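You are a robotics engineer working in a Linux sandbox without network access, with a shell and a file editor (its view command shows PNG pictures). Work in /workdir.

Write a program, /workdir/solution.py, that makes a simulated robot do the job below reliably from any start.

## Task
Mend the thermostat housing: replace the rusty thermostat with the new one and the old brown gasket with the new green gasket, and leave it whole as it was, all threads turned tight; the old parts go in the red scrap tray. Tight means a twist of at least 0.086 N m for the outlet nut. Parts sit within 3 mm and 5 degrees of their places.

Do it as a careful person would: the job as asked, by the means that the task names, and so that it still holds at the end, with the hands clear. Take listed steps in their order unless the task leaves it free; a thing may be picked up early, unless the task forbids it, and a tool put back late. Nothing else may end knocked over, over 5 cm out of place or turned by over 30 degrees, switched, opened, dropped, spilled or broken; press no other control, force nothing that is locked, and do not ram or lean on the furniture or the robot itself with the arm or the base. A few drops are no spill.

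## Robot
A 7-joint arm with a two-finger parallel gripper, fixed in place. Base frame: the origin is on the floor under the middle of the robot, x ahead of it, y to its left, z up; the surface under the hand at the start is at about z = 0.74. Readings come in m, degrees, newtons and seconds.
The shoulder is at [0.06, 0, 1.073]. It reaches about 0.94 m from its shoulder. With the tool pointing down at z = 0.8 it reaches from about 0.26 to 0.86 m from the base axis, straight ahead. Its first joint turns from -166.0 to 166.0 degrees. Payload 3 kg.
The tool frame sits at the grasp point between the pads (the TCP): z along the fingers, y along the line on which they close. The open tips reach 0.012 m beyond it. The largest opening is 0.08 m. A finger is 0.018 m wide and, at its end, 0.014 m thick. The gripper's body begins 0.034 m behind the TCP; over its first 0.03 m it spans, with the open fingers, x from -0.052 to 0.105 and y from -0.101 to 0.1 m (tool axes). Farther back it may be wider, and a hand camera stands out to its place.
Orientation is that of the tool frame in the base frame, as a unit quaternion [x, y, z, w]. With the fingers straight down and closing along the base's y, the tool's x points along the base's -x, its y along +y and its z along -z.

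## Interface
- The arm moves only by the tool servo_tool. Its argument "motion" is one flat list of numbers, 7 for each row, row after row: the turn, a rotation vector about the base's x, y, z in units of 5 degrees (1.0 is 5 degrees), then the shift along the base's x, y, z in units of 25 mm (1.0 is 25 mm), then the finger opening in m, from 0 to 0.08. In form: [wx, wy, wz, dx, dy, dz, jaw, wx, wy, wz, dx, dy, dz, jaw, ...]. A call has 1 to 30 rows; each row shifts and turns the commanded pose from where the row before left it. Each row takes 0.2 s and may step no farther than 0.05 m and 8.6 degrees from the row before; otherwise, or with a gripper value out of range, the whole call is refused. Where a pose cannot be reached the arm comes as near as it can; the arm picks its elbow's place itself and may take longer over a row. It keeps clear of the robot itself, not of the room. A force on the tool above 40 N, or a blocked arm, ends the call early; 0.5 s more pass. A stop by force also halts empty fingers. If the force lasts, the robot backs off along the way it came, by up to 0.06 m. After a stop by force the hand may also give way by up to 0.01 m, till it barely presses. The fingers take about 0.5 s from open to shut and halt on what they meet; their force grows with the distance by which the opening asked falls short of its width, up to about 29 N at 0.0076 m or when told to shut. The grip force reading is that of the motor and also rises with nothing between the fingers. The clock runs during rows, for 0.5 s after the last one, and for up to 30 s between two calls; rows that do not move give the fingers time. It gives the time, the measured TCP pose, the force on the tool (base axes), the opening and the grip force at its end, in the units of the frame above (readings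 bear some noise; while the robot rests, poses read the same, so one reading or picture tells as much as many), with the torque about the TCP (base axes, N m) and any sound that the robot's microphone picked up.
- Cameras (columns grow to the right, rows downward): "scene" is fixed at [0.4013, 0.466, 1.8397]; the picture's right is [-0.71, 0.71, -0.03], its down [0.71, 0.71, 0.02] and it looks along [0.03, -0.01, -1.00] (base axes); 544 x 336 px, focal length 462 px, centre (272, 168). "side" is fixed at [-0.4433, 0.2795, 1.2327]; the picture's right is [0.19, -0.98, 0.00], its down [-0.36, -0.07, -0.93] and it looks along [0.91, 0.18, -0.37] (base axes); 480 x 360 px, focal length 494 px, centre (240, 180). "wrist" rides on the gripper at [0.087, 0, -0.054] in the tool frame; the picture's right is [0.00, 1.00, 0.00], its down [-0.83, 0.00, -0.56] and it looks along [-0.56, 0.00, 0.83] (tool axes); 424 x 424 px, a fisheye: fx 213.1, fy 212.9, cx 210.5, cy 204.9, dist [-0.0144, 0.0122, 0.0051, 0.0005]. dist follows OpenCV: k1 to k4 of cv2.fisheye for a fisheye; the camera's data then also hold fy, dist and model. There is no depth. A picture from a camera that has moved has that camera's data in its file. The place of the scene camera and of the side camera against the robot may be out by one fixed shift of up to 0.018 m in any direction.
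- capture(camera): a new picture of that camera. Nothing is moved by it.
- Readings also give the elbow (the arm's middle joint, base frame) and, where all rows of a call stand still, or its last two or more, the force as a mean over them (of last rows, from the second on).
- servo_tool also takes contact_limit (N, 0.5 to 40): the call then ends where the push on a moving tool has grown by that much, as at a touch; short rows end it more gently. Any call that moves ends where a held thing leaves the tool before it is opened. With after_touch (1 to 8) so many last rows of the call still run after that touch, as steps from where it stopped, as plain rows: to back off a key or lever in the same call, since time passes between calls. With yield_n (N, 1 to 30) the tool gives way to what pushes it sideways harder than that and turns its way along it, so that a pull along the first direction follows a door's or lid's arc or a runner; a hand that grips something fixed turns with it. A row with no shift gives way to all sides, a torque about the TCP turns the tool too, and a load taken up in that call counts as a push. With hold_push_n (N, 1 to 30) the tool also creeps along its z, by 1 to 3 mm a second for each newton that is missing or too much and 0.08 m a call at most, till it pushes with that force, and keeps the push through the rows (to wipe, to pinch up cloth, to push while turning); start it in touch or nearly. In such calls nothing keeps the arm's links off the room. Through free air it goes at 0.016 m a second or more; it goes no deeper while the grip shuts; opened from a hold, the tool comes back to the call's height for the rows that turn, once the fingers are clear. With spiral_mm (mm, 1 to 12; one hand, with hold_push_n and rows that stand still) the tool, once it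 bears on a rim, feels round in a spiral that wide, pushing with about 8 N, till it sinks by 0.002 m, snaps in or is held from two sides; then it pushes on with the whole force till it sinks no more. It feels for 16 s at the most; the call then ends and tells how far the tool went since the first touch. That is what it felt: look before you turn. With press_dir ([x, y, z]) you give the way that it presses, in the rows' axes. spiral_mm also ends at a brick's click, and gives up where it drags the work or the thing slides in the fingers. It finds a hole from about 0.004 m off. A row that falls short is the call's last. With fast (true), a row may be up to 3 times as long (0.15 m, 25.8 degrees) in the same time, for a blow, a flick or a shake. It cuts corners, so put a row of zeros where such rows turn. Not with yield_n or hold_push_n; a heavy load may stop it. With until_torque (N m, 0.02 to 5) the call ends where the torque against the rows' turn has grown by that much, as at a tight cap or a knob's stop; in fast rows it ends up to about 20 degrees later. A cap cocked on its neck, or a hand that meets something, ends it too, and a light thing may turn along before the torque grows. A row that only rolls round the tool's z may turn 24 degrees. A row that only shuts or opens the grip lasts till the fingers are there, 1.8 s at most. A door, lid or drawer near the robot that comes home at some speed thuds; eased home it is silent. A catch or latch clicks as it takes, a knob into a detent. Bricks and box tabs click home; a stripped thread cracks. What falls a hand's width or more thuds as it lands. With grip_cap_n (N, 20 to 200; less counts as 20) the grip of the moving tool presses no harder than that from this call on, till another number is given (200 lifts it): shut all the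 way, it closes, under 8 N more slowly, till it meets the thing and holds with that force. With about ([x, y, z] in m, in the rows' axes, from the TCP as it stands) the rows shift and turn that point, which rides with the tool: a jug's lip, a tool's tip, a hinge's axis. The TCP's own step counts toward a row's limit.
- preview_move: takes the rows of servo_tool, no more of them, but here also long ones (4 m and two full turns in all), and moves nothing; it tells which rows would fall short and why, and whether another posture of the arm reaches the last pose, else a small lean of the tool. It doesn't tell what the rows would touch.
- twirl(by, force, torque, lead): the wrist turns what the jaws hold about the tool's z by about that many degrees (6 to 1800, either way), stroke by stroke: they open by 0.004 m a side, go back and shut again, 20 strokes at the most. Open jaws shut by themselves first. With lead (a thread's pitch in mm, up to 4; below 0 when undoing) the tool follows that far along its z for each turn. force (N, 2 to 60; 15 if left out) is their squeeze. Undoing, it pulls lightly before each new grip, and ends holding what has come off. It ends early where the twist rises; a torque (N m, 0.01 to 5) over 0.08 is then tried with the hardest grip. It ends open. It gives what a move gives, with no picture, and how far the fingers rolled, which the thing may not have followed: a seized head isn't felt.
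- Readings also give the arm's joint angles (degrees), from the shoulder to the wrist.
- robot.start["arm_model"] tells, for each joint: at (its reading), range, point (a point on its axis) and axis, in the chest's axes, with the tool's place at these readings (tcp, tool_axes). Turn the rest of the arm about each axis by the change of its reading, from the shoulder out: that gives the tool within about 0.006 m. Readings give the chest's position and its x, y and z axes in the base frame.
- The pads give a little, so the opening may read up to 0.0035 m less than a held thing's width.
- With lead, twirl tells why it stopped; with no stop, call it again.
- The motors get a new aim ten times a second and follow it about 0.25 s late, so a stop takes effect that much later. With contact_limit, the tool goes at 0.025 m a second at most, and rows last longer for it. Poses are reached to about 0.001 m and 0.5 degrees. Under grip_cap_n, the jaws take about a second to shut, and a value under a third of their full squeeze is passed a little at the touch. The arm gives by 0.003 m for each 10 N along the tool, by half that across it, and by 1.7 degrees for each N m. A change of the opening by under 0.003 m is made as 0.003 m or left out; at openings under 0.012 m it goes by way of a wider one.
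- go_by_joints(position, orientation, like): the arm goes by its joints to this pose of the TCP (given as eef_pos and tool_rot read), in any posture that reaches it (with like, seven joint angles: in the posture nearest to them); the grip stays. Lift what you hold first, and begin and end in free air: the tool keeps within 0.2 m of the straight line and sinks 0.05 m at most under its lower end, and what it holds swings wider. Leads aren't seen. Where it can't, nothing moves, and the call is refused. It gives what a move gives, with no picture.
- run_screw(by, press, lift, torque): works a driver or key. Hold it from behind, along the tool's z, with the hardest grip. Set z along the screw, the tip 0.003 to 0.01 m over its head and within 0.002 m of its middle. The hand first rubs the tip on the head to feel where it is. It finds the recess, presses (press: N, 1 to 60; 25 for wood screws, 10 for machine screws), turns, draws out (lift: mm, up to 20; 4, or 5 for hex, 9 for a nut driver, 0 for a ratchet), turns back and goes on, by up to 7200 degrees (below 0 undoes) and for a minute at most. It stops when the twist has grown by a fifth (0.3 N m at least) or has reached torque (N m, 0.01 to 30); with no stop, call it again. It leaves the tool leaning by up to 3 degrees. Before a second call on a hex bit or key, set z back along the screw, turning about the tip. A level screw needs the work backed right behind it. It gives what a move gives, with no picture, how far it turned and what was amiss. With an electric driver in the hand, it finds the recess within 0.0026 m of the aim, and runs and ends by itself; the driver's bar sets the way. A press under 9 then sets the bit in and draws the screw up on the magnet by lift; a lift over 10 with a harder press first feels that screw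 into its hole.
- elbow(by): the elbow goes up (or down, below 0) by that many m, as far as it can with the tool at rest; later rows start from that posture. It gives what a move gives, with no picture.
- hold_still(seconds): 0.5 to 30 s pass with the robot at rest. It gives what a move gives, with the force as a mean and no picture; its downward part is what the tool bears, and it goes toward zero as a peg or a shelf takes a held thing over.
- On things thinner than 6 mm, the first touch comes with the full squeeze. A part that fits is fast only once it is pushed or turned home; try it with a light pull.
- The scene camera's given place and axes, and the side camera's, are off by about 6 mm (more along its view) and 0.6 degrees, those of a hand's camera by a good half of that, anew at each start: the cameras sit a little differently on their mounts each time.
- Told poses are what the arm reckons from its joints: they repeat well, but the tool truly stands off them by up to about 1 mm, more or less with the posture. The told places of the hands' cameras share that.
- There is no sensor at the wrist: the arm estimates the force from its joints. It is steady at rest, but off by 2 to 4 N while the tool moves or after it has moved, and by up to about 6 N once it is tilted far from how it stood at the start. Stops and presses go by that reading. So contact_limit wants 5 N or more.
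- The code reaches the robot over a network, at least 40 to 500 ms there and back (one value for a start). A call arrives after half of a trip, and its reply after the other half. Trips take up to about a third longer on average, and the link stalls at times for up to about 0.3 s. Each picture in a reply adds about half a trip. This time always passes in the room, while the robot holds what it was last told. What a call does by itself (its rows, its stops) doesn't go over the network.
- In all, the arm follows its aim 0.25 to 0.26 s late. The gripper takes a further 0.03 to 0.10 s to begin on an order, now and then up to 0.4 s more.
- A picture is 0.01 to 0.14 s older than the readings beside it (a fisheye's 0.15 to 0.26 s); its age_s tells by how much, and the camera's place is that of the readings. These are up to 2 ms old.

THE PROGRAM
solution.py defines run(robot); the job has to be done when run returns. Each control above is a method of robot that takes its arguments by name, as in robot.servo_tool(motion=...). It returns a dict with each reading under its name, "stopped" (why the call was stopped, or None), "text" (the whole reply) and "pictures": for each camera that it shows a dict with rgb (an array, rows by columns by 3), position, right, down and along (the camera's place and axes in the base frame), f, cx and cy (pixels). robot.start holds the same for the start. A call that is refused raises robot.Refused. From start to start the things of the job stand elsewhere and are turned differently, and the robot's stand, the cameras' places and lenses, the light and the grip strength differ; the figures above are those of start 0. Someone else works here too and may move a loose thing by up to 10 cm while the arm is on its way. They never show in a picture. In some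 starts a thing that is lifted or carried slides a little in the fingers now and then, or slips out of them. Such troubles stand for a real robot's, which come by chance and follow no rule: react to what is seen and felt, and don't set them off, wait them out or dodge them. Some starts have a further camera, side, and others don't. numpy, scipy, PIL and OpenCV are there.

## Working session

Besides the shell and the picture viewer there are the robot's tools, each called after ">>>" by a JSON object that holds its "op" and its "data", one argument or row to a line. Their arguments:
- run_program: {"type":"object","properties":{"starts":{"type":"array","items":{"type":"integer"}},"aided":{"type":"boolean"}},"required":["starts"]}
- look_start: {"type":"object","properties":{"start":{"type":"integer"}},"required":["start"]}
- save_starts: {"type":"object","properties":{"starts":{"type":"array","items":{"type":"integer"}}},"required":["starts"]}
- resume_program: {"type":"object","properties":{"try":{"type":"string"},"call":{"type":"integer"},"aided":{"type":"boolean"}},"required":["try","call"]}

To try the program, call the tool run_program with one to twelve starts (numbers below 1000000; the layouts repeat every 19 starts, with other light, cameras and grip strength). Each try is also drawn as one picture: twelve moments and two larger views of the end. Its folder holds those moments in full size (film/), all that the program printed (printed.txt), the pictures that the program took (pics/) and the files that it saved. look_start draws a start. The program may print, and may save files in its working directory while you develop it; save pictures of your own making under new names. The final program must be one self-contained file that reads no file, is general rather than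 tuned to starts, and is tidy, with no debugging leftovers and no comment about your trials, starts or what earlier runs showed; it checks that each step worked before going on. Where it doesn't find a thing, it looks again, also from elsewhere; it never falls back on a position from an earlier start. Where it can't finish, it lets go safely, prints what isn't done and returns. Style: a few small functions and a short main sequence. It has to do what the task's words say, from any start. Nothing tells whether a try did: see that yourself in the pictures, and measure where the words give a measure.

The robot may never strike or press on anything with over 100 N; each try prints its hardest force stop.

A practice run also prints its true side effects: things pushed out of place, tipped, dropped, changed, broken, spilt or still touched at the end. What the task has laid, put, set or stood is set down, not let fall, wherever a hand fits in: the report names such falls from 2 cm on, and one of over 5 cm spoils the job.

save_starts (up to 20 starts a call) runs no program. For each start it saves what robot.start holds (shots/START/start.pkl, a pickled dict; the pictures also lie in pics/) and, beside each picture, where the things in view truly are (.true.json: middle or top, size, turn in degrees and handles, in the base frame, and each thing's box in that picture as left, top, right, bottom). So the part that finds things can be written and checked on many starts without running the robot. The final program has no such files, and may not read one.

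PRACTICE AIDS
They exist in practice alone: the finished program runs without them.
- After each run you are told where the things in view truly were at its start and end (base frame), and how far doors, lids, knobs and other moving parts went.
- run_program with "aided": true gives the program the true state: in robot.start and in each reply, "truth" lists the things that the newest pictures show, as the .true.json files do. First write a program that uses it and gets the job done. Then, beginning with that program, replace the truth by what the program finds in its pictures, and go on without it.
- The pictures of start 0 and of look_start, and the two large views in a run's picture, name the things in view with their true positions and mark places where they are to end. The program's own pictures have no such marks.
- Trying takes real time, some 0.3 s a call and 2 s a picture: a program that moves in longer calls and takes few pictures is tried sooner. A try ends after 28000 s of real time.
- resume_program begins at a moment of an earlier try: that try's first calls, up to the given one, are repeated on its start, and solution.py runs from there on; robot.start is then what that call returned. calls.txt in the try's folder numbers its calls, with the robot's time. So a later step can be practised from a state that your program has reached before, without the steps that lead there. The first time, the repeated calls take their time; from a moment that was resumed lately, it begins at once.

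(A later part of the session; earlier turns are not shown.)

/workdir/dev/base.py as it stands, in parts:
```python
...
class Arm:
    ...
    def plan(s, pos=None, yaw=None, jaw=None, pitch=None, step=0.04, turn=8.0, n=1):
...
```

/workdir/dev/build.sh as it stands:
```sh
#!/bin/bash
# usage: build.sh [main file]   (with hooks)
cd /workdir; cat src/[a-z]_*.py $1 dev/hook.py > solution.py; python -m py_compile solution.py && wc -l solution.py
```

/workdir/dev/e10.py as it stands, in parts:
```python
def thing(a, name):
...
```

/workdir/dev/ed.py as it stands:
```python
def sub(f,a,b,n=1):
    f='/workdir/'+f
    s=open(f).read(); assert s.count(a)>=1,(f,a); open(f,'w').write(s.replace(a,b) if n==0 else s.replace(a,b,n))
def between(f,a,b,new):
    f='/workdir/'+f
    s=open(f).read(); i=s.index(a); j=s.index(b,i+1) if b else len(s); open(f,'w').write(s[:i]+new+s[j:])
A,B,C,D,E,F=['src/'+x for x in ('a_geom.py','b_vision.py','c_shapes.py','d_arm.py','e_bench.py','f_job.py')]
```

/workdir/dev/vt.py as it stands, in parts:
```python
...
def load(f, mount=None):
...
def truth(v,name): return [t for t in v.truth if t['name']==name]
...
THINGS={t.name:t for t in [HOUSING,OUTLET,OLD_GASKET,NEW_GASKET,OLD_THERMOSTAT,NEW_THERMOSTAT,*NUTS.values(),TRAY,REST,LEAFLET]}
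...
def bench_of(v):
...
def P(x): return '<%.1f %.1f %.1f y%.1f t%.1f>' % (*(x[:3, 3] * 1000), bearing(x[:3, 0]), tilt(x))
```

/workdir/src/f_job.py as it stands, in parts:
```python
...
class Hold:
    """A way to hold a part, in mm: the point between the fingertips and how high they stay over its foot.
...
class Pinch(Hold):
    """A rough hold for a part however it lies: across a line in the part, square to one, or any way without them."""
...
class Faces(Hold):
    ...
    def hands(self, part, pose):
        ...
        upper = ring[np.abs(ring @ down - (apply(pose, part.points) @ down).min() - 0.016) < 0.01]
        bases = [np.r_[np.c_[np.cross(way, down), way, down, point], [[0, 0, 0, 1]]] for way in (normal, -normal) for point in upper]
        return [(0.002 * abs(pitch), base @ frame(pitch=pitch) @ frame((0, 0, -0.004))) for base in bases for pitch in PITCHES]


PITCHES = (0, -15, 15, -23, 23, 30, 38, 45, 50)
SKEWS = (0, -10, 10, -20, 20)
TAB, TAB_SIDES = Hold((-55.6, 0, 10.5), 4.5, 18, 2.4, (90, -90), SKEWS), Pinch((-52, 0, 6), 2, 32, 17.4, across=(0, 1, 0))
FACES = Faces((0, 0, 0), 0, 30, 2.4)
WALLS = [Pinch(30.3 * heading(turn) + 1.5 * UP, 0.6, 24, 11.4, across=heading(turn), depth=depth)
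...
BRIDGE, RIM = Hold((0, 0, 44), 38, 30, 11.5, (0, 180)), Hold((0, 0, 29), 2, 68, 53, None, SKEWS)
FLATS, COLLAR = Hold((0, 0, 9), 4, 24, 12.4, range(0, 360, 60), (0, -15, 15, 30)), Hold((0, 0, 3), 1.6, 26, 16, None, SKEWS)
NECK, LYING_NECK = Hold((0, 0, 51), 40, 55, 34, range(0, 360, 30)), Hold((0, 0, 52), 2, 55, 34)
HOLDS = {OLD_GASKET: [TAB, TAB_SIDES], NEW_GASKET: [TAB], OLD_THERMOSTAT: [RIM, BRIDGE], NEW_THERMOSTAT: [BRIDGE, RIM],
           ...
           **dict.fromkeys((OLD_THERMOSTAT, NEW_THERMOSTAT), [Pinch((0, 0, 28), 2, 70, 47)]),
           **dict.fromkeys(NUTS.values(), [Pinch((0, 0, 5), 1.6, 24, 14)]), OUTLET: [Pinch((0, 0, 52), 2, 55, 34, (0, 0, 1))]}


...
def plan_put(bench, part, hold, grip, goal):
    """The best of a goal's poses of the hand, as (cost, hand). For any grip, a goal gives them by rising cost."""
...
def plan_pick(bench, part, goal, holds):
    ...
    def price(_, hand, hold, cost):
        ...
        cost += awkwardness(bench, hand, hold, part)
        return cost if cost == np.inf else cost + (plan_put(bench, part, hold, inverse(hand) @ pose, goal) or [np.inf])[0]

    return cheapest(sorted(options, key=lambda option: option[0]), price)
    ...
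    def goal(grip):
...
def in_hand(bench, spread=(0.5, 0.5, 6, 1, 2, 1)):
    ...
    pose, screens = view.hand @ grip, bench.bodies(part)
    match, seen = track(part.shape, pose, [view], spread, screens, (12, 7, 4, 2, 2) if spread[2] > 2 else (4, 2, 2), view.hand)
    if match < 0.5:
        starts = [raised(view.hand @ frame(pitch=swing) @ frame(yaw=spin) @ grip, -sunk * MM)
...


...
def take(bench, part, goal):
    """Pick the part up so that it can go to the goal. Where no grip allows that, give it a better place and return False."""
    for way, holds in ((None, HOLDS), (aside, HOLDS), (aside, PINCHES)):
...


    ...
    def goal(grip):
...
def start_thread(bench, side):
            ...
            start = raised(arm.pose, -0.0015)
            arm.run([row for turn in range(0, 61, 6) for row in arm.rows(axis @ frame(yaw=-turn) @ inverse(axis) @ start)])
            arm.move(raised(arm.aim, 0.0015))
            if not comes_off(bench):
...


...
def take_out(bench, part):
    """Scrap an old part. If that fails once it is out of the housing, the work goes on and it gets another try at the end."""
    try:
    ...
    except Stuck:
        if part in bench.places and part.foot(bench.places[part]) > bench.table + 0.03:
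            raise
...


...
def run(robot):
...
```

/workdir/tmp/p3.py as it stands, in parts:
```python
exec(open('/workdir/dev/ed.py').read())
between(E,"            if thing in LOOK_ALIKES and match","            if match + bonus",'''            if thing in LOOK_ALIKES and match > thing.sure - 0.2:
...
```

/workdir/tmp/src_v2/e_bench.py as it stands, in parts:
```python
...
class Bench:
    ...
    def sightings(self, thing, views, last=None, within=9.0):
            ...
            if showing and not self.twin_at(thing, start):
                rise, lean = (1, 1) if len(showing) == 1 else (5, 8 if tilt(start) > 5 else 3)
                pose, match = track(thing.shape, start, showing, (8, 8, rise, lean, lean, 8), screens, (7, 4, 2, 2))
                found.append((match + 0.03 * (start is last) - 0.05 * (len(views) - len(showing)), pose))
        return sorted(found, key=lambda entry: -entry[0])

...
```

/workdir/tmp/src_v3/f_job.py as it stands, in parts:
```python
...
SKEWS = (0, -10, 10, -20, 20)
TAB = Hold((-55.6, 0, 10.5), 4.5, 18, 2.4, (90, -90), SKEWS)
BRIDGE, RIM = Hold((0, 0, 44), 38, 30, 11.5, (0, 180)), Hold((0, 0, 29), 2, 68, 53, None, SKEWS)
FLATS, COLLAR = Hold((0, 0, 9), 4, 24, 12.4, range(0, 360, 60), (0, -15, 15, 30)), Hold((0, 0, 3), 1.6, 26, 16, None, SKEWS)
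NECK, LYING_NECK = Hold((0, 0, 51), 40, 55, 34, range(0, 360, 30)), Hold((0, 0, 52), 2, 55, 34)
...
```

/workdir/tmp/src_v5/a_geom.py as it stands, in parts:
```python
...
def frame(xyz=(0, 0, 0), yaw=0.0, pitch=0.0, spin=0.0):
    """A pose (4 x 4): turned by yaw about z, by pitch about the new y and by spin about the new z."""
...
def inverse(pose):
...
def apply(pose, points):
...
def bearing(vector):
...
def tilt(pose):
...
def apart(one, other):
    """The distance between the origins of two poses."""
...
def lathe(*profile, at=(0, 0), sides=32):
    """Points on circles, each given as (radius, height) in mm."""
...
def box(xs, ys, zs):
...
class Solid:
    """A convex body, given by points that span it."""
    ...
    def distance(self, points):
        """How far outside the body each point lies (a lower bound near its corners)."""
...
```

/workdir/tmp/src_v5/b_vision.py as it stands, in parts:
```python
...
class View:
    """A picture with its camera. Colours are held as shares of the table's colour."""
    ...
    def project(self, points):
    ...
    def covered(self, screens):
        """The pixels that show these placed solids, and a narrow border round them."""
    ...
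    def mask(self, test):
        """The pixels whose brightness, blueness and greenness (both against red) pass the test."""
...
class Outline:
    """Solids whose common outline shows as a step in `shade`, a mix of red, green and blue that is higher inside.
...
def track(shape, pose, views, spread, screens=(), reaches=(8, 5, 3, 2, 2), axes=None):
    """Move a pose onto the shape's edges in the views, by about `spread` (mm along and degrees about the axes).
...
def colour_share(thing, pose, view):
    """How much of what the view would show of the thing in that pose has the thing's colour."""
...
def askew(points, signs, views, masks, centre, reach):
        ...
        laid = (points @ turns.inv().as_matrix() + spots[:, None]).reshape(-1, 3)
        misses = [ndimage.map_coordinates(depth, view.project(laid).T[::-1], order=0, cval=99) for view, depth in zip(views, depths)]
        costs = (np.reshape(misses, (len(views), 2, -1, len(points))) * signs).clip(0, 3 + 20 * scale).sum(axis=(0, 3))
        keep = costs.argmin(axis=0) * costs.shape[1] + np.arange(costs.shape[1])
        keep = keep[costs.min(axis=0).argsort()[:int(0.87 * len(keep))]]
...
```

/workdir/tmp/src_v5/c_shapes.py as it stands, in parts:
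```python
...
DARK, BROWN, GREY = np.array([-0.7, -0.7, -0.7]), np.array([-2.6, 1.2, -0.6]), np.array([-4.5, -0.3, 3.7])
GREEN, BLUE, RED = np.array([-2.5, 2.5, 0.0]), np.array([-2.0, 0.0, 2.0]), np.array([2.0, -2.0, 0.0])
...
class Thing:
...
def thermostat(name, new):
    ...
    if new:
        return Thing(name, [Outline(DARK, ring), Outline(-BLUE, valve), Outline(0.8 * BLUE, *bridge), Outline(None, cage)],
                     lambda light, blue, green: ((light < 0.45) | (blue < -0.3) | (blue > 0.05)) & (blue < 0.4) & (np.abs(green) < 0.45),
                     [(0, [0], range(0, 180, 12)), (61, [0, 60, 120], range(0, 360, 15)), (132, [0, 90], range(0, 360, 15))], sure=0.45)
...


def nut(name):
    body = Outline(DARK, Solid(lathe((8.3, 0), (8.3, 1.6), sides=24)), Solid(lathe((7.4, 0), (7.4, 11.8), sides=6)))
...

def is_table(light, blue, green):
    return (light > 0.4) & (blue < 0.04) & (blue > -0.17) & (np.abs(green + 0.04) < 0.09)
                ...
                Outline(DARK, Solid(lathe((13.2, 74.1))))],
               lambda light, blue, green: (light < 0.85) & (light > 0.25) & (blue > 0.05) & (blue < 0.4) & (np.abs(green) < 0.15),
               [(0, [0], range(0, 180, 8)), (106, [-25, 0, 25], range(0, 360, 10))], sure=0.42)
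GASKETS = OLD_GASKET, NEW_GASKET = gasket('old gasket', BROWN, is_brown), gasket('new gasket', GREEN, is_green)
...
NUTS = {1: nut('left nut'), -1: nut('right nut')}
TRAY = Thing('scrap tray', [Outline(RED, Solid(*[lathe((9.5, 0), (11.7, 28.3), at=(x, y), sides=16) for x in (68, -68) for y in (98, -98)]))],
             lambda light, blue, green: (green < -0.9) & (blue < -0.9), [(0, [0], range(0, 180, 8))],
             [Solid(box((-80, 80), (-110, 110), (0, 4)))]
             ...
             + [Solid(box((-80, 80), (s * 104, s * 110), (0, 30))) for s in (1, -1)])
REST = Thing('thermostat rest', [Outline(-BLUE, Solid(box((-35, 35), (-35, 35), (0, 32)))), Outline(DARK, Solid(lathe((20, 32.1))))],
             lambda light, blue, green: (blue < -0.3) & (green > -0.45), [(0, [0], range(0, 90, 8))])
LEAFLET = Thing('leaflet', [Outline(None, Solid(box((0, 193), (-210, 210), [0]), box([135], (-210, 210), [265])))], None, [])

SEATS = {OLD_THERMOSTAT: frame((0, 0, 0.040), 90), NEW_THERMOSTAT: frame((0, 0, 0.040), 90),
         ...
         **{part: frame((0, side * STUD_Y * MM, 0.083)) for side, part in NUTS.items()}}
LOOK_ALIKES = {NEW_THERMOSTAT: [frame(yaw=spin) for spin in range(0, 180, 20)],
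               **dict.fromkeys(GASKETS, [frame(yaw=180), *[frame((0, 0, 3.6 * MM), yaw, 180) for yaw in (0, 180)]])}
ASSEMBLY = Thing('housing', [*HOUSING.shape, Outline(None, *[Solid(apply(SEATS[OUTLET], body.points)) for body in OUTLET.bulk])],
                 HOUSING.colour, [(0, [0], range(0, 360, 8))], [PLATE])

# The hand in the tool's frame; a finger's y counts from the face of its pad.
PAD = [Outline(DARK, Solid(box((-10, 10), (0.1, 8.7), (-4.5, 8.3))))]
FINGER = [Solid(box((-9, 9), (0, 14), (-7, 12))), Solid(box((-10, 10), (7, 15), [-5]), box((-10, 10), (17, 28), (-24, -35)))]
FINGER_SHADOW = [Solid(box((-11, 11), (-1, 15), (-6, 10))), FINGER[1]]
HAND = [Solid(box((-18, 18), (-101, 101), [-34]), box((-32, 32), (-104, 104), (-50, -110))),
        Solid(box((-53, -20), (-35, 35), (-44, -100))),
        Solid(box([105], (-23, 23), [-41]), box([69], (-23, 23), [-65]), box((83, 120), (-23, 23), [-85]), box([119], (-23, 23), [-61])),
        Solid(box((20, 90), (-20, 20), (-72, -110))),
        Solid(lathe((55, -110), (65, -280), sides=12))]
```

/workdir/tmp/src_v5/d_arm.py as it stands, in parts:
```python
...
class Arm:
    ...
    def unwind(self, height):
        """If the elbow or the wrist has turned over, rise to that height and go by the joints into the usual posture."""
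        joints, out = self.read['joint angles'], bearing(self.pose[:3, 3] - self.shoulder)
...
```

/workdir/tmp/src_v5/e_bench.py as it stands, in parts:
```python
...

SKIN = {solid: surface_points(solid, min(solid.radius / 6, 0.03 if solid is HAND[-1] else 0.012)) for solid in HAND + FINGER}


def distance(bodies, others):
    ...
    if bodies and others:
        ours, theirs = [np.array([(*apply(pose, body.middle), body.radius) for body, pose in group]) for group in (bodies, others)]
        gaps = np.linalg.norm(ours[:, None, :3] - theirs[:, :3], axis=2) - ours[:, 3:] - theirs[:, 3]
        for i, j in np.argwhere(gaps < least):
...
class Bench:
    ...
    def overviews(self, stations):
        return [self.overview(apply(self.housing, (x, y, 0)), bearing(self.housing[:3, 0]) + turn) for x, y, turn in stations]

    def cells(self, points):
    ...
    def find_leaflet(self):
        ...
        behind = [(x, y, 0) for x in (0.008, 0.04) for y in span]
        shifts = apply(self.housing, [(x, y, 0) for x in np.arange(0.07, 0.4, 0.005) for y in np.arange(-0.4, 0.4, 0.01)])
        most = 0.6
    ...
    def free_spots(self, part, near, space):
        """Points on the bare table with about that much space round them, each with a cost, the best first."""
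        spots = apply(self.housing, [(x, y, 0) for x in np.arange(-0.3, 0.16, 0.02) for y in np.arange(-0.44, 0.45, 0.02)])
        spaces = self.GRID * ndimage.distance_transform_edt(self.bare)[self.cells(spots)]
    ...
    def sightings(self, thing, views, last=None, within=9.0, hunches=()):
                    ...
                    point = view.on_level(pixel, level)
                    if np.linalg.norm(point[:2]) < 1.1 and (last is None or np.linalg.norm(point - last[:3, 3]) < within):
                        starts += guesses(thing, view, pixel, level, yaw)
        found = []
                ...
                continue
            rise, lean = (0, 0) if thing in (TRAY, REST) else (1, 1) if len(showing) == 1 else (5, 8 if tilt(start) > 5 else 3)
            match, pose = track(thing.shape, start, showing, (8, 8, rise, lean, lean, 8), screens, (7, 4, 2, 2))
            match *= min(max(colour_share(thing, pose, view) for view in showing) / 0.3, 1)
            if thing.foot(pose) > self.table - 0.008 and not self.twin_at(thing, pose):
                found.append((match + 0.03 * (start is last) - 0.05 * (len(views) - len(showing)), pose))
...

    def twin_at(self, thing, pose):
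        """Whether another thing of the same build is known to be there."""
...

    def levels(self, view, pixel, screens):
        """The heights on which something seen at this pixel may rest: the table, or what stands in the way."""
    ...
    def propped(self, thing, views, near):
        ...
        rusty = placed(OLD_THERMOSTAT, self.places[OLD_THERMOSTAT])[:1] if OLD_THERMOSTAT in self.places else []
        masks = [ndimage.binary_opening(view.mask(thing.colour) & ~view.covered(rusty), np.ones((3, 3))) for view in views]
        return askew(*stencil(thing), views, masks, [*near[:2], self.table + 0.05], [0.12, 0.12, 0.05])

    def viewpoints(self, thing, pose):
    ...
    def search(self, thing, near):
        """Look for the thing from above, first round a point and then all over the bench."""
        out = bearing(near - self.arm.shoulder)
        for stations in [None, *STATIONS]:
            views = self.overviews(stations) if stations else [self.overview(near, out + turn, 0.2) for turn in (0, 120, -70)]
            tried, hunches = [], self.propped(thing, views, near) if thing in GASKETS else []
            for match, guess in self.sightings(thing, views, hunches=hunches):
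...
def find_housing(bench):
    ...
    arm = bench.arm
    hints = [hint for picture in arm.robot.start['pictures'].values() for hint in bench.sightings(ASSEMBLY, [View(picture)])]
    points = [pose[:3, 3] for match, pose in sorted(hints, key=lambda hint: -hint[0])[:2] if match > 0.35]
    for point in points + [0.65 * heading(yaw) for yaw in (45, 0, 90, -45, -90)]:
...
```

```bash
cd /workdir && cat > tmp/o1.py <<'E'
exec(open('/workdir/dev/vt.py').read())
print({t.name: round(t.radius*1000,1) for t in THINGS.values()})
for r,a,b in (('032_start34',22,23),('032_start35',18,19),('032_start39',18,19)):
    vs=[load(f'runs/{r}/v{i}.pkl') for i in (a,b)]; be=bench_of(vs[1]); seat=be.seat(OUTLET)
    m,p=track(OUTLET.shape,seat,vs,(8,8,5,3,3,8),be.bodies(OUTLET),(7,4,2,2))
    print(r,'match at seat %.2f'%m,P(p),'colour',[round(colour_share(OUTLET,p,v),2) for v in vs],'twin',be.twin_at(OUTLET,p))
E
python tmp/o1.py; for r in 35 36 37 40 41 43; do echo == $r; grep -E "take_off_outlet|scrap|! search" runs/032_start$r/log.txt | sed -e 's/  */ /g' | cut -c1-110 | head -8; grep -B2 -m1 "= take_off_outlet" runs/032_start$r/log.txt | sed -e 's/  */ /g' | cut -c1-200;  grep -B4 -m1 "= take_off_outlet" runs/032_start$r/log.txt | grep sightings | sed -e 's/  */ /g' | cut -c1-200; done
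```

```text
{'housing': np.float64(84.0), 'water outlet': np.float64(64.0), 'old gasket': np.float64(64.0), 'new gasket': np.float64(64.0), 'rusty thermostat': np.float64(26.8), 'new thermostat': np.float64(26.8), 'left nut': np.float64(8.3), 'right nut': np.float64(8.3), 'scrap tray': np.float64(110.0), 'thermostat rest': np.float64(35.0), 'leaflet': np.float64(210.0)}
032_start34 match at seat 0.59 <445.1 516.8 813.4 y45.2 t0.2> colour [np.float64(0.82), np.float64(0.69)] twin True
032_start35 match at seat 0.60 <445.7 515.8 812.7 y45.0 t0.2> colour [np.float64(0.8), np.float64(0.7)] twin True
032_start39 match at seat 0.53 <630.4 -49.5 813.9 y0.2 t0.1> colour [np.float64(0.78), np.float64(0.64)] twin True
== 35
 25 44.8 = sightings scrap_tray [v1 v2 v3] -> [[0.9161 <240.4 720.3 739.5 y45.0 t0.0>] [0.8797 <240.6 720.2 73
 263 456.1 > take_off_outlet 
 366 709.6 = take_off_outlet -> True (86.0s)
 366 709.6 > scrap old_gasket
 367 711.3 > inspect scrap_tray <240.4 720.3 739.5 y45.0 t0.0> 0.15
 373 722.1 = sightings scrap_tray [v52 v53] <240.4 720.3 739.5 y45.0 t0.0> 0.06 -> [[0.9773 <240.8 720.6 739.5
 423 878.5 ! search Stuck the old gasket was not found
 423 878.5 ! scrap Stuck the old gasket was not found
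 366 709.6 = inspect -> <494.4 456.2 778.7 y22.1 t104.1> (6.7s)
 366 709.6 = search -> <494.4 456.2 778.7 y22.1 t104.1> (68.3s)
 366 709.6 = take_off_outlet -> True (86.0s)
 366 709.6 = sightings water_outlet [v50 v51] <493.2 457.3 777.4 y13.7 t106.3> 0.06 -> [[0.4456 <494.4 456.2 778.7 y22.1 t104.1>] [0.1865 <440.0 419.1 821.5 y-124.3 t106.6>] [0.1336 <433.0 453.7 782.8
== 36
 25 44.1 = sightings scrap_tray [v1 v2 v3] -> [[0.8802 <204.9 826.3 740.0 y44.9 t0.0>] [0.8802 <204.9 826.3 74
 267 467.7 > take_off_outlet 
 319 593.6 = take_off_outlet -> True (40.1s)
 319 593.6 > scrap old_gasket
 320 594.8 > inspect scrap_tray <204.9 826.3 740.0 y44.9 t0.0> 0.15
 326 605.3 = sightings scrap_tray [v35 v36] <204.9 826.3 740.0 y44.9 t0.0> 0.06 -> [[0.8619 <205.8 826.9 740.0
 376 771.3 ! search Stuck the old gasket was not found
 376 771.3 ! scrap Stuck the old gasket was not found
 319 593.6 = inspect -> <468.3 572.1 778.7 y15.9 t104.2> (9.7s)
 319 593.6 = search -> <468.3 572.1 778.7 y15.9 t104.2> (29.7s)
 319 593.6 = take_off_outlet -> True (40.1s)
 319 593.6 = sightings water_outlet [v33 v34] <467.1 571.8 777.3 y15.3 t105.7> 0.06 -> [[0.4225 <468.3 572.1 778.7 y15.9 t104.2>]] (0.2s)
== 37
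 25 48.7 = sightings scrap_tray [v1 v2 v3] -> [[0.9036 <630.1 240.7 740.3 y-0.0 t0.0>] [0.9036 <630.1 240.7 74
 261 499.1 > take_off_outlet 
 348 725.5 = take_off_outlet -> True (58.5s)
 348 725.5 > scrap old_gasket
 349 727.8 > inspect scrap_tray <630.1 240.7 740.3 y-0.0 t0.0> 0.15
 355 739.2 = sightings scrap_tray [v46 v47] <630.1 240.7 740.3 y-0.0 t0.0> 0.06 -> [[0.8786 <630.3 240.5 740.3
 399 884.0 ! search Stuck the old gasket was not found
 399 884.0 ! scrap Stuck the old gasket was not found
 348 725.5 = inspect -> <575.3 -66.1 782.0 y-105.4 t98.5> (1.7s)
 348 725.5 = search -> <575.3 -66.1 782.0 y-105.4 t98.5> (42.1s)
 348 725.5 = take_off_outlet -> True (58.5s)
 348 725.5 = sightings water_outlet [v44 v45] <576.6 -61.4 779.9 y-113.9 t101.2> 0.06 -> [[0.439 <575.3 -66.1 782.0 y-105.4 t98.5>] [0.205 <629.8 -42.1 811.9 y-102.0 t5.1>] [0.1096 <563.7 -103.4 849.7
== 40
 25 47.2 = sightings scrap_tray [v1 v2 v3] -> [[0.9019 <276.7 827.6 740.5 y44.9 t0.0>] [0.8764 <276.8 827.4 74
 323 621.4 > take_off_outlet 
 345 680.4 = take_off_outlet -> True (22.0s)
 345 680.4 > scrap old_gasket
 346 683.6 > inspect scrap_tray <276.7 827.6 740.5 y44.9 t0.0> 0.15
 352 693.2 = sightings scrap_tray [v29 v30] <276.7 827.6 740.5 y44.9 t0.0> 0.06 -> [[0.8323 <277.6 827.7 740.5
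 408 872.1 ! search Stuck the old gasket was not found
 408 872.1 ! scrap Stuck the old gasket was not found
 345 680.4 = inspect -> <428.9 605.8 776.6 y164.5 t107.5> (2.5s)
 345 680.4 = search -> <428.9 605.8 776.6 y164.5 t107.5> (14.2s)
 345 680.4 = take_off_outlet -> True (22.0s)
 345 680.4 = sightings water_outlet [v27 v28] <434.6 603.0 778.4 y173.8 t111.2> 0.06 -> [[0.4282 <428.9 605.8 776.6 y164.5 t107.5>] [0.3042 <482.8 586.9 747.6 y-108.5 t8.1>] [0.193 <441.0 622.5 814.6 
== 41
 25 43.5 = sightings scrap_tray [v1 v2 v3] -> [[0.8802 <381.6 720.2 740.1 y44.9 t0.0>] [0.8802 <381.6 720.2 74
 267 470.2 > take_off_outlet 
 328 633.6 = take_off_outlet -> True (64.3s)
 328 633.6 > scrap old_gasket
 329 636.5 > inspect scrap_tray <381.6 720.2 740.1 y44.9 t0.0> 0.15
 335 647.0 = sightings scrap_tray [v38 v39] <381.6 720.2 740.1 y44.9 t0.0> 0.06 -> [[0.9489 <381.8 721.3 740.1
 379 781.9 ! search Stuck the old gasket was not found
 379 781.9 ! scrap Stuck the old gasket was not found
 328 633.6 = inspect -> <554.5 465.1 777.9 y-49.1 t91.9> (2.8s)
 328 633.6 = search -> <554.5 465.1 777.9 y-49.1 t91.9> (46.4s)
 328 633.6 = take_off_outlet -> True (64.3s)
 328 633.6 = sightings water_outlet [v36 v37] <556.5 469.3 779.4 y-69.8 t101.4> 0.06 -> [[0.4158 <554.5 465.1 777.9 y-49.1 t91.9>] [0.2492 <550.9 518.2 741.6 y17.3 t0.4>] [0.1115 <562.9 438.1 815.8 y-
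== 43
 25 43.3 = sightings scrap_tray [v1 v2 v3] -> [[0.9058 <204.3 758.0 739.9 y45.1 t0.0>] [0.857 <204.5 757.9 739
 261 467.9 > take_off_outlet 
 313 612.8 = take_off_outlet -> True (53.1s)
 313 612.8 > scrap old_gasket
 314 613.9 > inspect scrap_tray <204.3 758.0 739.9 y45.1 t0.0> 0.15
 320 624.1 = sightings scrap_tray [v35 v36] <204.3 758.0 739.9 y45.1 t0.0> 0.06 -> [[0.9131 <205.0 757.5 739.9
 370 787.9 ! search Stuck the old gasket was not found
 370 787.9 ! scrap Stuck the old gasket was not found
 313 612.8 = inspect -> <384.7 502.5 779.6 y-62.1 t100.4> (0.9s)
 313 612.8 = search -> <384.7 502.5 779.6 y-62.1 t100.4> (38.7s)
 313 612.8 = take_off_outlet -> True (53.1s)
 313 612.8 = sightings water_outlet [v33 v34] <381.6 506.9 778.9 y-67.8 t102.0> 0.06 -> [[0.4202 <384.7 502.5 779.6 y-62.1 t100.4>]] (0.2s)
```

```bash
cd /workdir && python - <<'E'
exec(open('dev/ed.py').read())
between(E,'    def twin_at(','    def levels(','''    def mistaken(self, thing, pose):
        """Whether that sighting is rather of the thing's twin, or of the casting, which is as grey as the outlet."""
        if thing is OUTLET:
            return distance(placed(OUTLET, pose), placed(HOUSING, self.housing)) < -0.006
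        twin = TWINS.get(thing)
        return twin in self.places and np.hypot(*(apply(self.places[twin], twin.middle) - apply(pose, thing.middle))[:2]) < 0.012

''')
sub(E,'not self.twin_at(thing, pose)','not self.mistaken(thing, pose)')
sub(C,'LOOK_ALIKES = {','''TWINS = {one: other for pair in (GASKETS, (OLD_THERMOSTAT, NEW_THERMOSTAT), NUTS.values())
         for one, other in itertools.permutations(pair)}
LOOK_ALIKES = {''')
sub(F,'''    """Scrap an old part. If that fails once it is out of the housing, the work goes on and it gets another try at the end."""''','''    """Scrap an old part. If it is seen on the table but cannot be taken there, it gets another try at the end."""''')
sub(F,'if part in bench.places and part.foot(bench.places[part]) > bench.table + 0.03:','if part not in bench.places or part.foot(bench.places[part]) > bench.table + 0.03:')
E
cat > tmp/o2.py <<'E'
import re,sys
from multiprocessing import Pool
exec(open('/workdir/dev/vt.py').read())
def cases():
    for r in sorted(glob.glob('runs/016_*')+glob.glob('runs/024_*')+glob.glob('runs/03[012]_*')):
        seen=0
        L=open(r+'/log.txt').read().split('\n')
        for i,l in enumerate(L):
            m=re.search(r'sightings water_outlet \[v(\d+) v(\d+)\] <[^>]*> 0.06',l)
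            if m: yield r,int(m[1]),int(m[2])
def job(c):
    r,a,b=c
    vs=[load(f'{r}/v{i}.pkl') for i in (a,b)]; be=bench_of(vs[1]); last=be.places.get(OUTLET)
    t=truth(vs[1],'water outlet') or truth(vs[0],'water outlet')
    if last is None: return None
    out=[]
    for g in ((-2.2,-0.6,1.0),(-3.3,-0.45,2.3),(-4.5,-0.3,3.7)):
        GREY[:]=g
        m,p=track(OUTLET.shape,last,vs,(8,8,5,3,3,8),be.bodies(OUTLET),(7,4,2,2))
        m*=min(max(colour_share(OUTLET,p,v) for v in vs)/0.3,1); out.append(m)
    mid=(apply(p,OUTLET.points).min(0)+apply(p,OUTLET.points).max(0))/2
    err=np.linalg.norm(mid-t[0]['centre']) if t and 'centre' in t[0] else 9
    kind='phantom' if err>0.025 else 'seat' if p[2,3]>0.8 and tilt(p)<20 else 'stand' if tilt(p)<20 else 'lying'
    return kind,out,distance(placed(OUTLET,p),placed(HOUSING,be.housing)),r,a
with Pool(8) as pool: R=[x for x in pool.map(job,list(cases())) if x]
for k in ('seat','stand','lying','phantom'):
    M=np.array([x[1] for x in R if x[0]==k]); D=np.array([x[2] for x in R if x[0]==k])
    print(k,len(M),'min',M.min(0),'p10',np.percentile(M,10,axis=0),'med',np.median(M,axis=0),'max',M.max(0),'least dist %.4f'%D.min())
    if k=='phantom': print(' not filtered',(D>=-0.006).sum(),'max',M[D>=-0.006].max(0),'p90',np.percentile(M[D>=-0.006],90,axis=0))
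    else: print('  worst',[(x[3][5:],x[4],np.round(x[1],2).tolist()) for x in sorted((x for x in R if x[0]==k),key=lambda x:x[1][2])[:4]])
E
nproc; OMP_NUM_THREADS=1 timeout 550 python tmp/o2.py
```

```text
2Traceback (most recent call last):
  File "/workdir/tmp/o2.py", line 28, in <module>
    print(k,len(M),'min',M.min(0),'p10',np.percentile(M,10,axis=0),'med',np.median(M,axis=0),'max',M.max(0),'least dist %.4f'%D.min())
                         ~~~~~^^^
    return umr_minimum(a, axis, None, out, keepdims, initial, where)
ValueError: zero-size array to reduction operation minimum which has no identity
```

```bash
cd /workdir && python - <<'E'
import pickle
c=pickle.load(open('runs/032_start34/v22.pkl','rb')); print([t for t in c['truth'] if 'outlet' in t['name']][:1])
E
```

```text
[{'name': 'water outlet', 'centre': [0.445, 0.516, 0.85], 'size': [0.128, 0.072, 0.074], 'yaw': -45.0, 'tilt': 0, 'foot_top_z': [0.813, 0.887]}]
```

```bash
cd /workdir && sed -i 's/sightings water_outlet/sightings +water_outlet/; s/Pool(8)/Pool(2)/' tmp/o2.py && OMP_NUM_THREADS=1 timeout 570 python tmp/o2.py
```

```text
seat 57 min [0.23 0.22 0.22] p10 [0.49 0.49 0.49] med [0.58 0.58 0.59] max [0.66 0.63 0.63] least dist -0.0002
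  worst [('032_start41', 20, [0.23, 0.22, 0.22]), ('032_start39', 45, [0.39, 0.38, 0.37]), ('032_start39', 47, [0.45, 0.45, 0.44]), ('032_start42', 59, [0.44, 0.45, 0.45])]
stand 48 min [0.19 0.19 0.2 ] p10 [0.68 0.73 0.77] med [0.85 0.89 0.87] max [0.93 0.94 0.94] least dist -0.0033
  worst [('032_start45', 34, [0.19, 0.19, 0.2]), ('032_start41', 22, [0.28, 0.27, 0.25]), ('016_start14', 73, [0.66, 0.66, 0.69]), ('024_start33', 94, [0.71, 0.74, 0.75])]
lying 11 min [0.39 0.44 0.49] p10 [0.4  0.44 0.5 ] med [0.45 0.46 0.52] max [0.54 0.56 0.58] least dist 0.0300
  worst [('024_start30', 52, [0.45, 0.46, 0.49]), ('030_start30', 3, [0.44, 0.46, 0.5]), ('024_start30', 47, [0.44, 0.46, 0.51]), ('024_start30', 33, [0.48, 0.49, 0.51])]
phantom 171 min [0. 0. 0.] p10 [0.03 0.03 0.03] med [0.22 0.22 0.21] max [0.91 0.93 0.89] least dist -0.0230
 not filtered 51 max [0.91 0.93 0.89] p90 [0.6  0.58 0.58]
```

```bash
cd /workdir && cat >> tmp/o2.py <<'E'
for x in R:
    if x[0]=='phantom' and x[2]>=-0.006 and x[1][2]>0.33: print(x[3][5:],x[4],np.round(x[1],2),'%.4f'%x[2],x[5])
print('filtered, over 0.38:',sorted(round(x[2],4) for x in R if x[0]=='phantom' and x[2]<-0.006 and x[1][2]>0.38))
E
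sed -i 's/placed(HOUSING,be.housing)),r,a$/placed(HOUSING,be.housing)),r,a,(P(p),t[0]["centre"] if t else None,t[0]["tilt"] if t else None)/' tmp/o2.py; OMP_NUM_THREADS=1 timeout 570 python tmp/o2.py | tail -n +9 | cut -c1-170
```

```text
024_start23 24 [0.6  0.58 0.58] 0.0028 ('<445.2 515.9 812.8 y44.7 t0.2>', None, None)
024_start23 32 [0.84 0.87 0.88] 0.0300 ('<275.5 401.8 740.0 y90.5 t0.1>', None, None)
024_start23 66 [0.91 0.93 0.89] 0.0300 ('<275.7 401.8 740.1 y90.5 t0.0>', None, None)
024_start23 71 [0.74 0.74 0.72] 0.0182 ('<350.8 450.2 739.8 y70.0 t0.1>', None, None)
024_start23 73 [0.74 0.74 0.72] 0.0181 ('<350.8 450.3 740.0 y70.2 t0.1>', None, None)
024_start23 77 [0.6  0.6  0.59] 0.0031 ('<445.4 515.8 813.0 y45.2 t0.2>', None, None)
032_start34 59 [0.37 0.37 0.38] 0.0300 ('<684.2 600.4 750.7 y28.0 t3.8>', [0.445, 0.516, 0.85], 0)
032_start34 61 [0.38 0.38 0.37] 0.0300 ('<685.3 599.9 750.8 y27.4 t3.7>', [0.445, 0.516, 0.85], 0)
032_start37 42 [0.35 0.34 0.33] 0.0300 ('<823.1 -80.0 754.8 y10.8 t3.7>', [0.63, -0.05, 0.85], 0)
filtered, over 0.38: [np.float64(-0.0229), np.float64(-0.0228), np.float64(-0.0209)]
```

```bash
cd /workdir && sed -i 's/range(0, 360, 10))\], sure=0.42)/range(0, 360, 10))], sure=0.45)/' src/c_shapes.py && cat > tmp/o3.py <<'E'
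import re,sys
from multiprocessing import Pool
exec(open('/workdir/dev/vt.py').read())
def cases():
    for r in sorted(glob.glob('runs/016_*'))[:7]:
        for l in open(r+'/log.txt'):
            m=re.search(r'sightings +(\w+) \[v(\d+) v(\d+)\] <[^>]*> 0.06 -> \[\[([\d.]+) <([-\d.]+) ([-\d.]+) ([-\d.]+)',l)
            if m and float(m[4])>0.5: yield r,m[1].replace('_',' '),int(m[2]),int(m[3]),float(m[4]),np.array([float(m[i]) for i in (5,6,7)])
def job(c):
    r,n,a,b,m0,p0=c
    vs=[load(f'{r}/v{i}.pkl') for i in (a,b)]; be=bench_of(vs[1]); t=THINGS[n]
    s=be.sightings(t,vs,be.places[t],0.06)
    if not s: return (r,n,a,m0,0,99)
    return (r,n,a,m0,s[0][0],np.linalg.norm(s[0][1][:3,3]*1000-p0))
with Pool(2) as pool: R=pool.map(job,list(cases()))
print(len(R),'inspections replayed; differing:')
for x in R:
    if x[5]>1.5 or x[4]<x[3]-0.07: print(x[0][5:],x[1],x[2],'was %.2f now %.2f off %.1f mm'%x[3:])
for r,v,p in (('35',51,(494.4,456.2,778.7,22.1,104.1)),('36',34,(468.3,572.1,778.7,15.9,104.2)),('37',45,(575.3,-66.1,782,-105.4,98.5)),('40',28,(428.9,605.8,776.6,164.5,107.5)),('41',37,(554.5,465.1,777.9,-49.1,91.9)),('43',34,(384.7,502.5,779.6,-62.1,100.4))):
    vs=[load(f'runs/032_start{r}/v{i}.pkl') for i in (v-1,v)]; be=bench_of(vs[1]); s=be.sightings(OUTLET,vs,be.places[OUTLET],0.06)
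    print(r,[('%.2f'%m,P(q)) for m,q in s[:2]])
E
OMP_NUM_THREADS=1 timeout 570 python tmp/o3.py
```

```text
201 inspections replayed; differing:
35 [('0.55', '<446.3 515.6 812.3 y44.7 t0.3>'), ('0.19', '<440.0 419.1 821.5 y-124.3 t106.6>')]
36 [('0.64', '<410.5 621.9 812.9 y45.2 t0.4>')]
37 [('0.55', '<630.5 -49.6 813.2 y0.5 t0.3>'), ('0.20', '<629.8 -42.1 811.9 y-102.0 t5.1>')]
40 [('0.58', '<482.0 622.2 813.1 y44.7 t0.3>'), ('0.19', '<441.0 622.5 814.6 y-162.4 t1.3>')]
41 [('0.52', '<586.8 516.2 813.0 y44.9 t0.4>'), ('0.11', '<562.9 438.1 815.8 y-120.5 t112.9>')]
43 [('0.56', '<410.3 553.0 813.1 y45.2 t0.4>')]
```

```bash
cd /workdir && cp -r src tmp/src_v6 && python - <<'E'
exec(open('dev/ed.py').read())
sub(B,'''        misses = [ndimage.map_coordinates(depth, view.project(laid).T[::-1], order=0, cval=99) for view, depth in zip(views, depths)]
''','''        misses = [ndimage.map_coordinates(depth, view.project(laid).T[::-1], order=0, cval=99)
                  for view, depth in zip(views, depths)]
''')
between(C,'''    if new:
        return Thing(name, [Outline(DARK, ring)''','def nut(name)','''    turns = range(0, 360, 15)
    if new:
        shape = [Outline(DARK, ring), Outline(-BLUE, valve), Outline(0.8 * BLUE, *bridge), Outline(None, cage)]
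        ways = [(0, [0], range(0, 180, 12)), (61, [0, 60, 120], turns), (132, [0, 90], turns)]
        return Thing(name, shape, is_brass_or_steel, ways, sure=0.45)
    shape = [Outline(BROWN, ring), Outline(None, cage, Solid(lathe((14, 31), (6, 50), sides=12)))]
    return Thing(name, shape, is_brown, [(0, [0], [0]), (61, [0], turns), (132, [90], turns)], [ring, cage, *bridge])


''')
sub(C,'''def is_table(''','''def is_grey(light, blue, green):
    return (light < 0.85) & (light > 0.25) & (blue > 0.05) & (blue < 0.4) & (np.abs(green) < 0.15)


def is_brass_or_steel(light, blue, green):
    return ((light < 0.45) | (blue < -0.3) | (blue > 0.05)) & (blue < 0.4) & (np.abs(green) < 0.45)


def is_table(''')
sub(C,'''               lambda light, blue, green: (light < 0.85) & (light > 0.25) & (blue > 0.05) & (blue < 0.4) & (np.abs(green) < 0.15),
               [(0, [0], range(0, 180, 8))''','''               is_grey, [(0, [0], range(0, 180, 8))''')
sub(C,'''TRAY = Thing('scrap tray', [Outline(RED, Solid(*[lathe((9.5, 0), (11.7, 28.3), at=(x, y), sides=16) for x in (68, -68) for y in (98, -98)]))],
''','''TRAY_CORNERS = [lathe((9.5, 0), (11.7, 28.3), at=(x, y), sides=16) for x in (68, -68) for y in (98, -98)]
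TRAY = Thing('scrap tray', [Outline(RED, Solid(*TRAY_CORNERS))],
''')
sub(C,'''REST = Thing('thermostat rest', [Outline(-BLUE''','''REST = Thing('thermostat rest',
             [Outline(-BLUE''')
sub(C,'''LEAFLET = Thing('leaflet', [Outline(None, Solid(box((0, 193), (-210, 210), [0]), box([135], (-210, 210), [265])))], None, [])
''','''LEAFLET_STAND = Solid(box((0, 193), (-210, 210), [0]), box([135], (-210, 210), [265]))
LEAFLET = Thing('leaflet', [Outline(None, LEAFLET_STAND)], None, [])
''')
sub(C,'''ASSEMBLY = Thing('housing', [*HOUSING.shape, Outline(None, *[Solid(apply(SEATS[OUTLET], body.points)) for body in OUTLET.bulk])],
                 HOUSING.colour, [(0, [0], range(0, 360, 8))], [PLATE])
''','''SEATED_OUTLET = Outline(None, *[Solid(apply(SEATS[OUTLET], body.points)) for body in OUTLET.bulk])
ASSEMBLY = Thing('housing', [*HOUSING.shape, SEATED_OUTLET], HOUSING.colour, [(0, [0], range(0, 360, 8))], [PLATE])
''')
sub(C,'''(-7, 12))), Solid(box((-10, 10), (7, 15)''','''(-7, 12))),
          Solid(box((-10, 10), (7, 15)''')
sub(C,'''[-65]), box((83, 120)''','''[-65]),
              box((83, 120)''')
sub(D,'''"""If the elbow or the wrist has turned over, rise to that height and go by the joints into the usual posture."""''','''"""If the elbow or the wrist has turned over, rise to that height and take up the usual posture."""''')
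sub(E,'''0.03 if solid is HAND[-1] else 0.012)) for solid in HAND + FINGER}''','''0.03 if solid is HAND[-1] else 0.012))
        for solid in HAND + FINGER}''')
sub(E,'''for body, pose in group]) for group in (bodies, others)]''','''for body, pose in group])
                        for group in (bodies, others)]''')
sub(E,'''        return [self.overview(apply(self.housing, (x, y, 0)), bearing(self.housing[:3, 0]) + turn) for x, y, turn in stations]
''','''        yaw = bearing(self.housing[:3, 0])
        return [self.overview(apply(self.housing, (x, y, 0)), yaw + turn) for x, y, turn in stations]
''')
sub(E,'''apply(self.housing, [(x, y, 0) for x in np.arange(0.07, 0.4, 0.005) for y in np.arange(-0.4, 0.4, 0.01)])''','''apply(self.housing, box(range(70, 400, 5), range(-400, 400, 10), [0]))''')
sub(E,'''apply(self.housing, [(x, y, 0) for x in np.arange(-0.3, 0.16, 0.02) for y in np.arange(-0.44, 0.45, 0.02)])''','''apply(self.housing, box(range(-300, 160, 20), range(-440, 450, 20), [0]))''')
sub(E,'''                    if np.linalg.norm(point[:2]) < 1.1 and (last is None or np.linalg.norm(point - last[:3, 3]) < within):
''','''                    if np.hypot(*point[:2]) < 1.1 and (last is None or apart(frame(point), last) < within):
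''')
sub(E,'''            rise, lean = (0, 0) if thing in (TRAY, REST) else (1, 1) if len(showing) == 1 else (5, 8 if tilt(start) > 5 else 3)
''','''            rise, lean = (1, 1) if len(showing) == 1 else (5, 8 if tilt(start) > 5 else 3)
            if thing in (TRAY, REST):
                rise = lean = 0
''')
sub(E,'''        masks = [ndimage.binary_opening(view.mask(thing.colour) & ~view.covered(rusty), np.ones((3, 3))) for view in views]
''','''        masks = [ndimage.binary_opening(view.mask(thing.colour) & ~view.covered(rusty), np.ones((3, 3)))
                 for view in views]
''')
sub(E,'''        out = bearing(near - self.arm.shoulder)
        for stations in [None, *STATIONS]:
            views = self.overviews(stations) if stations else [self.overview(near, out + turn, 0.2) for turn in (0, 120, -70)]
''','''        yaws = bearing(near - self.arm.shoulder) + np.array([0, 120, -70])
        for stations in [None, *STATIONS]:
            views = self.overviews(stations) if stations else [self.overview(near, yaw, 0.2) for yaw in yaws]
''')
sub(E,'''    hints = [hint for picture in arm.robot.start['pictures'].values() for hint in bench.sightings(ASSEMBLY, [View(picture)])]
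''','''    views = [View(picture) for picture in arm.robot.start['pictures'].values()]
    hints = [hint for view in views for hint in bench.sightings(ASSEMBLY, [view])]
''')
sub(F,'''[[0, 0, 0, 1]]] for way in (normal, -normal) for point in upper]''','''[[0, 0, 0, 1]]]
                 for way in (normal, -normal) for point in upper]''')
sub(F,'''frame((0, 0, -0.004))) for base in bases for pitch in PITCHES]''','''frame((0, 0, -0.004)))
                for base in bases for pitch in PITCHES]''')
sub(F,'''TAB, TAB_SIDES = Hold((-55.6, 0, 10.5), 4.5, 18, 2.4, (90, -90), SKEWS), Pinch((-52, 0, 6), 2, 32, 17.4, across=(0, 1, 0))
''','''TAB = Hold((-55.6, 0, 10.5), 4.5, 18, 2.4, (90, -90), SKEWS)
TAB_SIDES = Pinch((-52, 0, 6), 2, 32, 17.4, across=(0, 1, 0))
''')
sub(F,'''FLATS, COLLAR = Hold((0, 0, 9), 4, 24, 12.4, range(0, 360, 60), (0, -15, 15, 30)), Hold((0, 0, 3), 1.6, 26, 16, None, SKEWS)
''','''FLATS = Hold((0, 0, 9), 4, 24, 12.4, range(0, 360, 60), (0, -15, 15, 30))
COLLAR = Hold((0, 0, 3), 1.6, 26, 16, None, SKEWS)
''')
sub(F,'''1.6, 24, 14)]), OUTLET: [Pinch(''','''1.6, 24, 14)]),
           OUTLET: [Pinch(''')
sub(F,'''        return cost if cost == np.inf else cost + (plan_put(bench, part, hold, inverse(hand) @ pose, goal) or [np.inf])[0]
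''','''        plan = plan_put(bench, part, hold, inverse(hand) @ pose, goal) if cost < np.inf else None
        return cost + plan[0] if plan else np.inf
''')
sub(F,'''    match, seen = track(part.shape, pose, [view], spread, screens, (12, 7, 4, 2, 2) if spread[2] > 2 else (4, 2, 2), view.hand)
''','''    reaches = (12, 7, 4, 2, 2) if spread[2] > 2 else (4, 2, 2)
    match, seen = track(part.shape, pose, [view], spread, screens, reaches, view.hand)
''')
sub(F,'''"""Pick the part up so that it can go to the goal. Where no grip allows that, give it a better place and return False."""''','''"""Pick the part up so that it can go to the goal. If no grip allows that, set it aside and return False."""''')
sub(F,'''            arm.run([row for turn in range(0, 61, 6) for row in arm.rows(axis @ frame(yaw=-turn) @ inverse(axis) @ start)])
''','''            hands = [axis @ frame(yaw=-turn) @ inverse(axis) @ start for turn in range(0, 61, 6)]
            arm.run([row for hand in hands for row in arm.rows(hand)])
''')
sub(E,'''        twin = TWINS.get(thing)
        return twin in self.places and np.hypot(*(apply(self.places[twin], twin.middle) - apply(pose, thing.middle))[:2]) < 0.012
''','''        twin, middle = TWINS.get(thing), apply(pose, thing.middle)
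        return twin in self.places and np.hypot(*(apply(self.places[twin], twin.middle) - middle)[:2]) < 0.012
''')
E
awk 'length>120 {print FILENAME":"FNR": "$0}' src/*.py; dev/build.sh; OMP_NUM_THREADS=1 timeout 500 python tmp/o3.py | head -8
```

```text
1742 solution.py
201 inspections replayed; differing:
35 [('0.55', '<446.3 515.6 812.3 y44.7 t0.3>'), ('0.19', '<440.0 419.1 821.5 y-124.3 t106.6>')]
36 [('0.64', '<410.5 621.9 812.9 y45.2 t0.4>')]
37 [('0.55', '<630.5 -49.6 813.2 y0.5 t0.3>'), ('0.20', '<629.8 -42.1 811.9 y-102.0 t5.1>')]
40 [('0.58', '<482.0 622.2 813.1 y44.7 t0.3>'), ('0.19', '<441.0 622.5 814.6 y-162.4 t1.3>')]
41 [('0.52', '<586.8 516.2 813.0 y44.9 t0.4>'), ('0.11', '<562.9 438.1 815.8 y-120.5 t112.9>')]
43 [('0.56', '<410.3 553.0 813.1 y45.2 t0.4>')]
```

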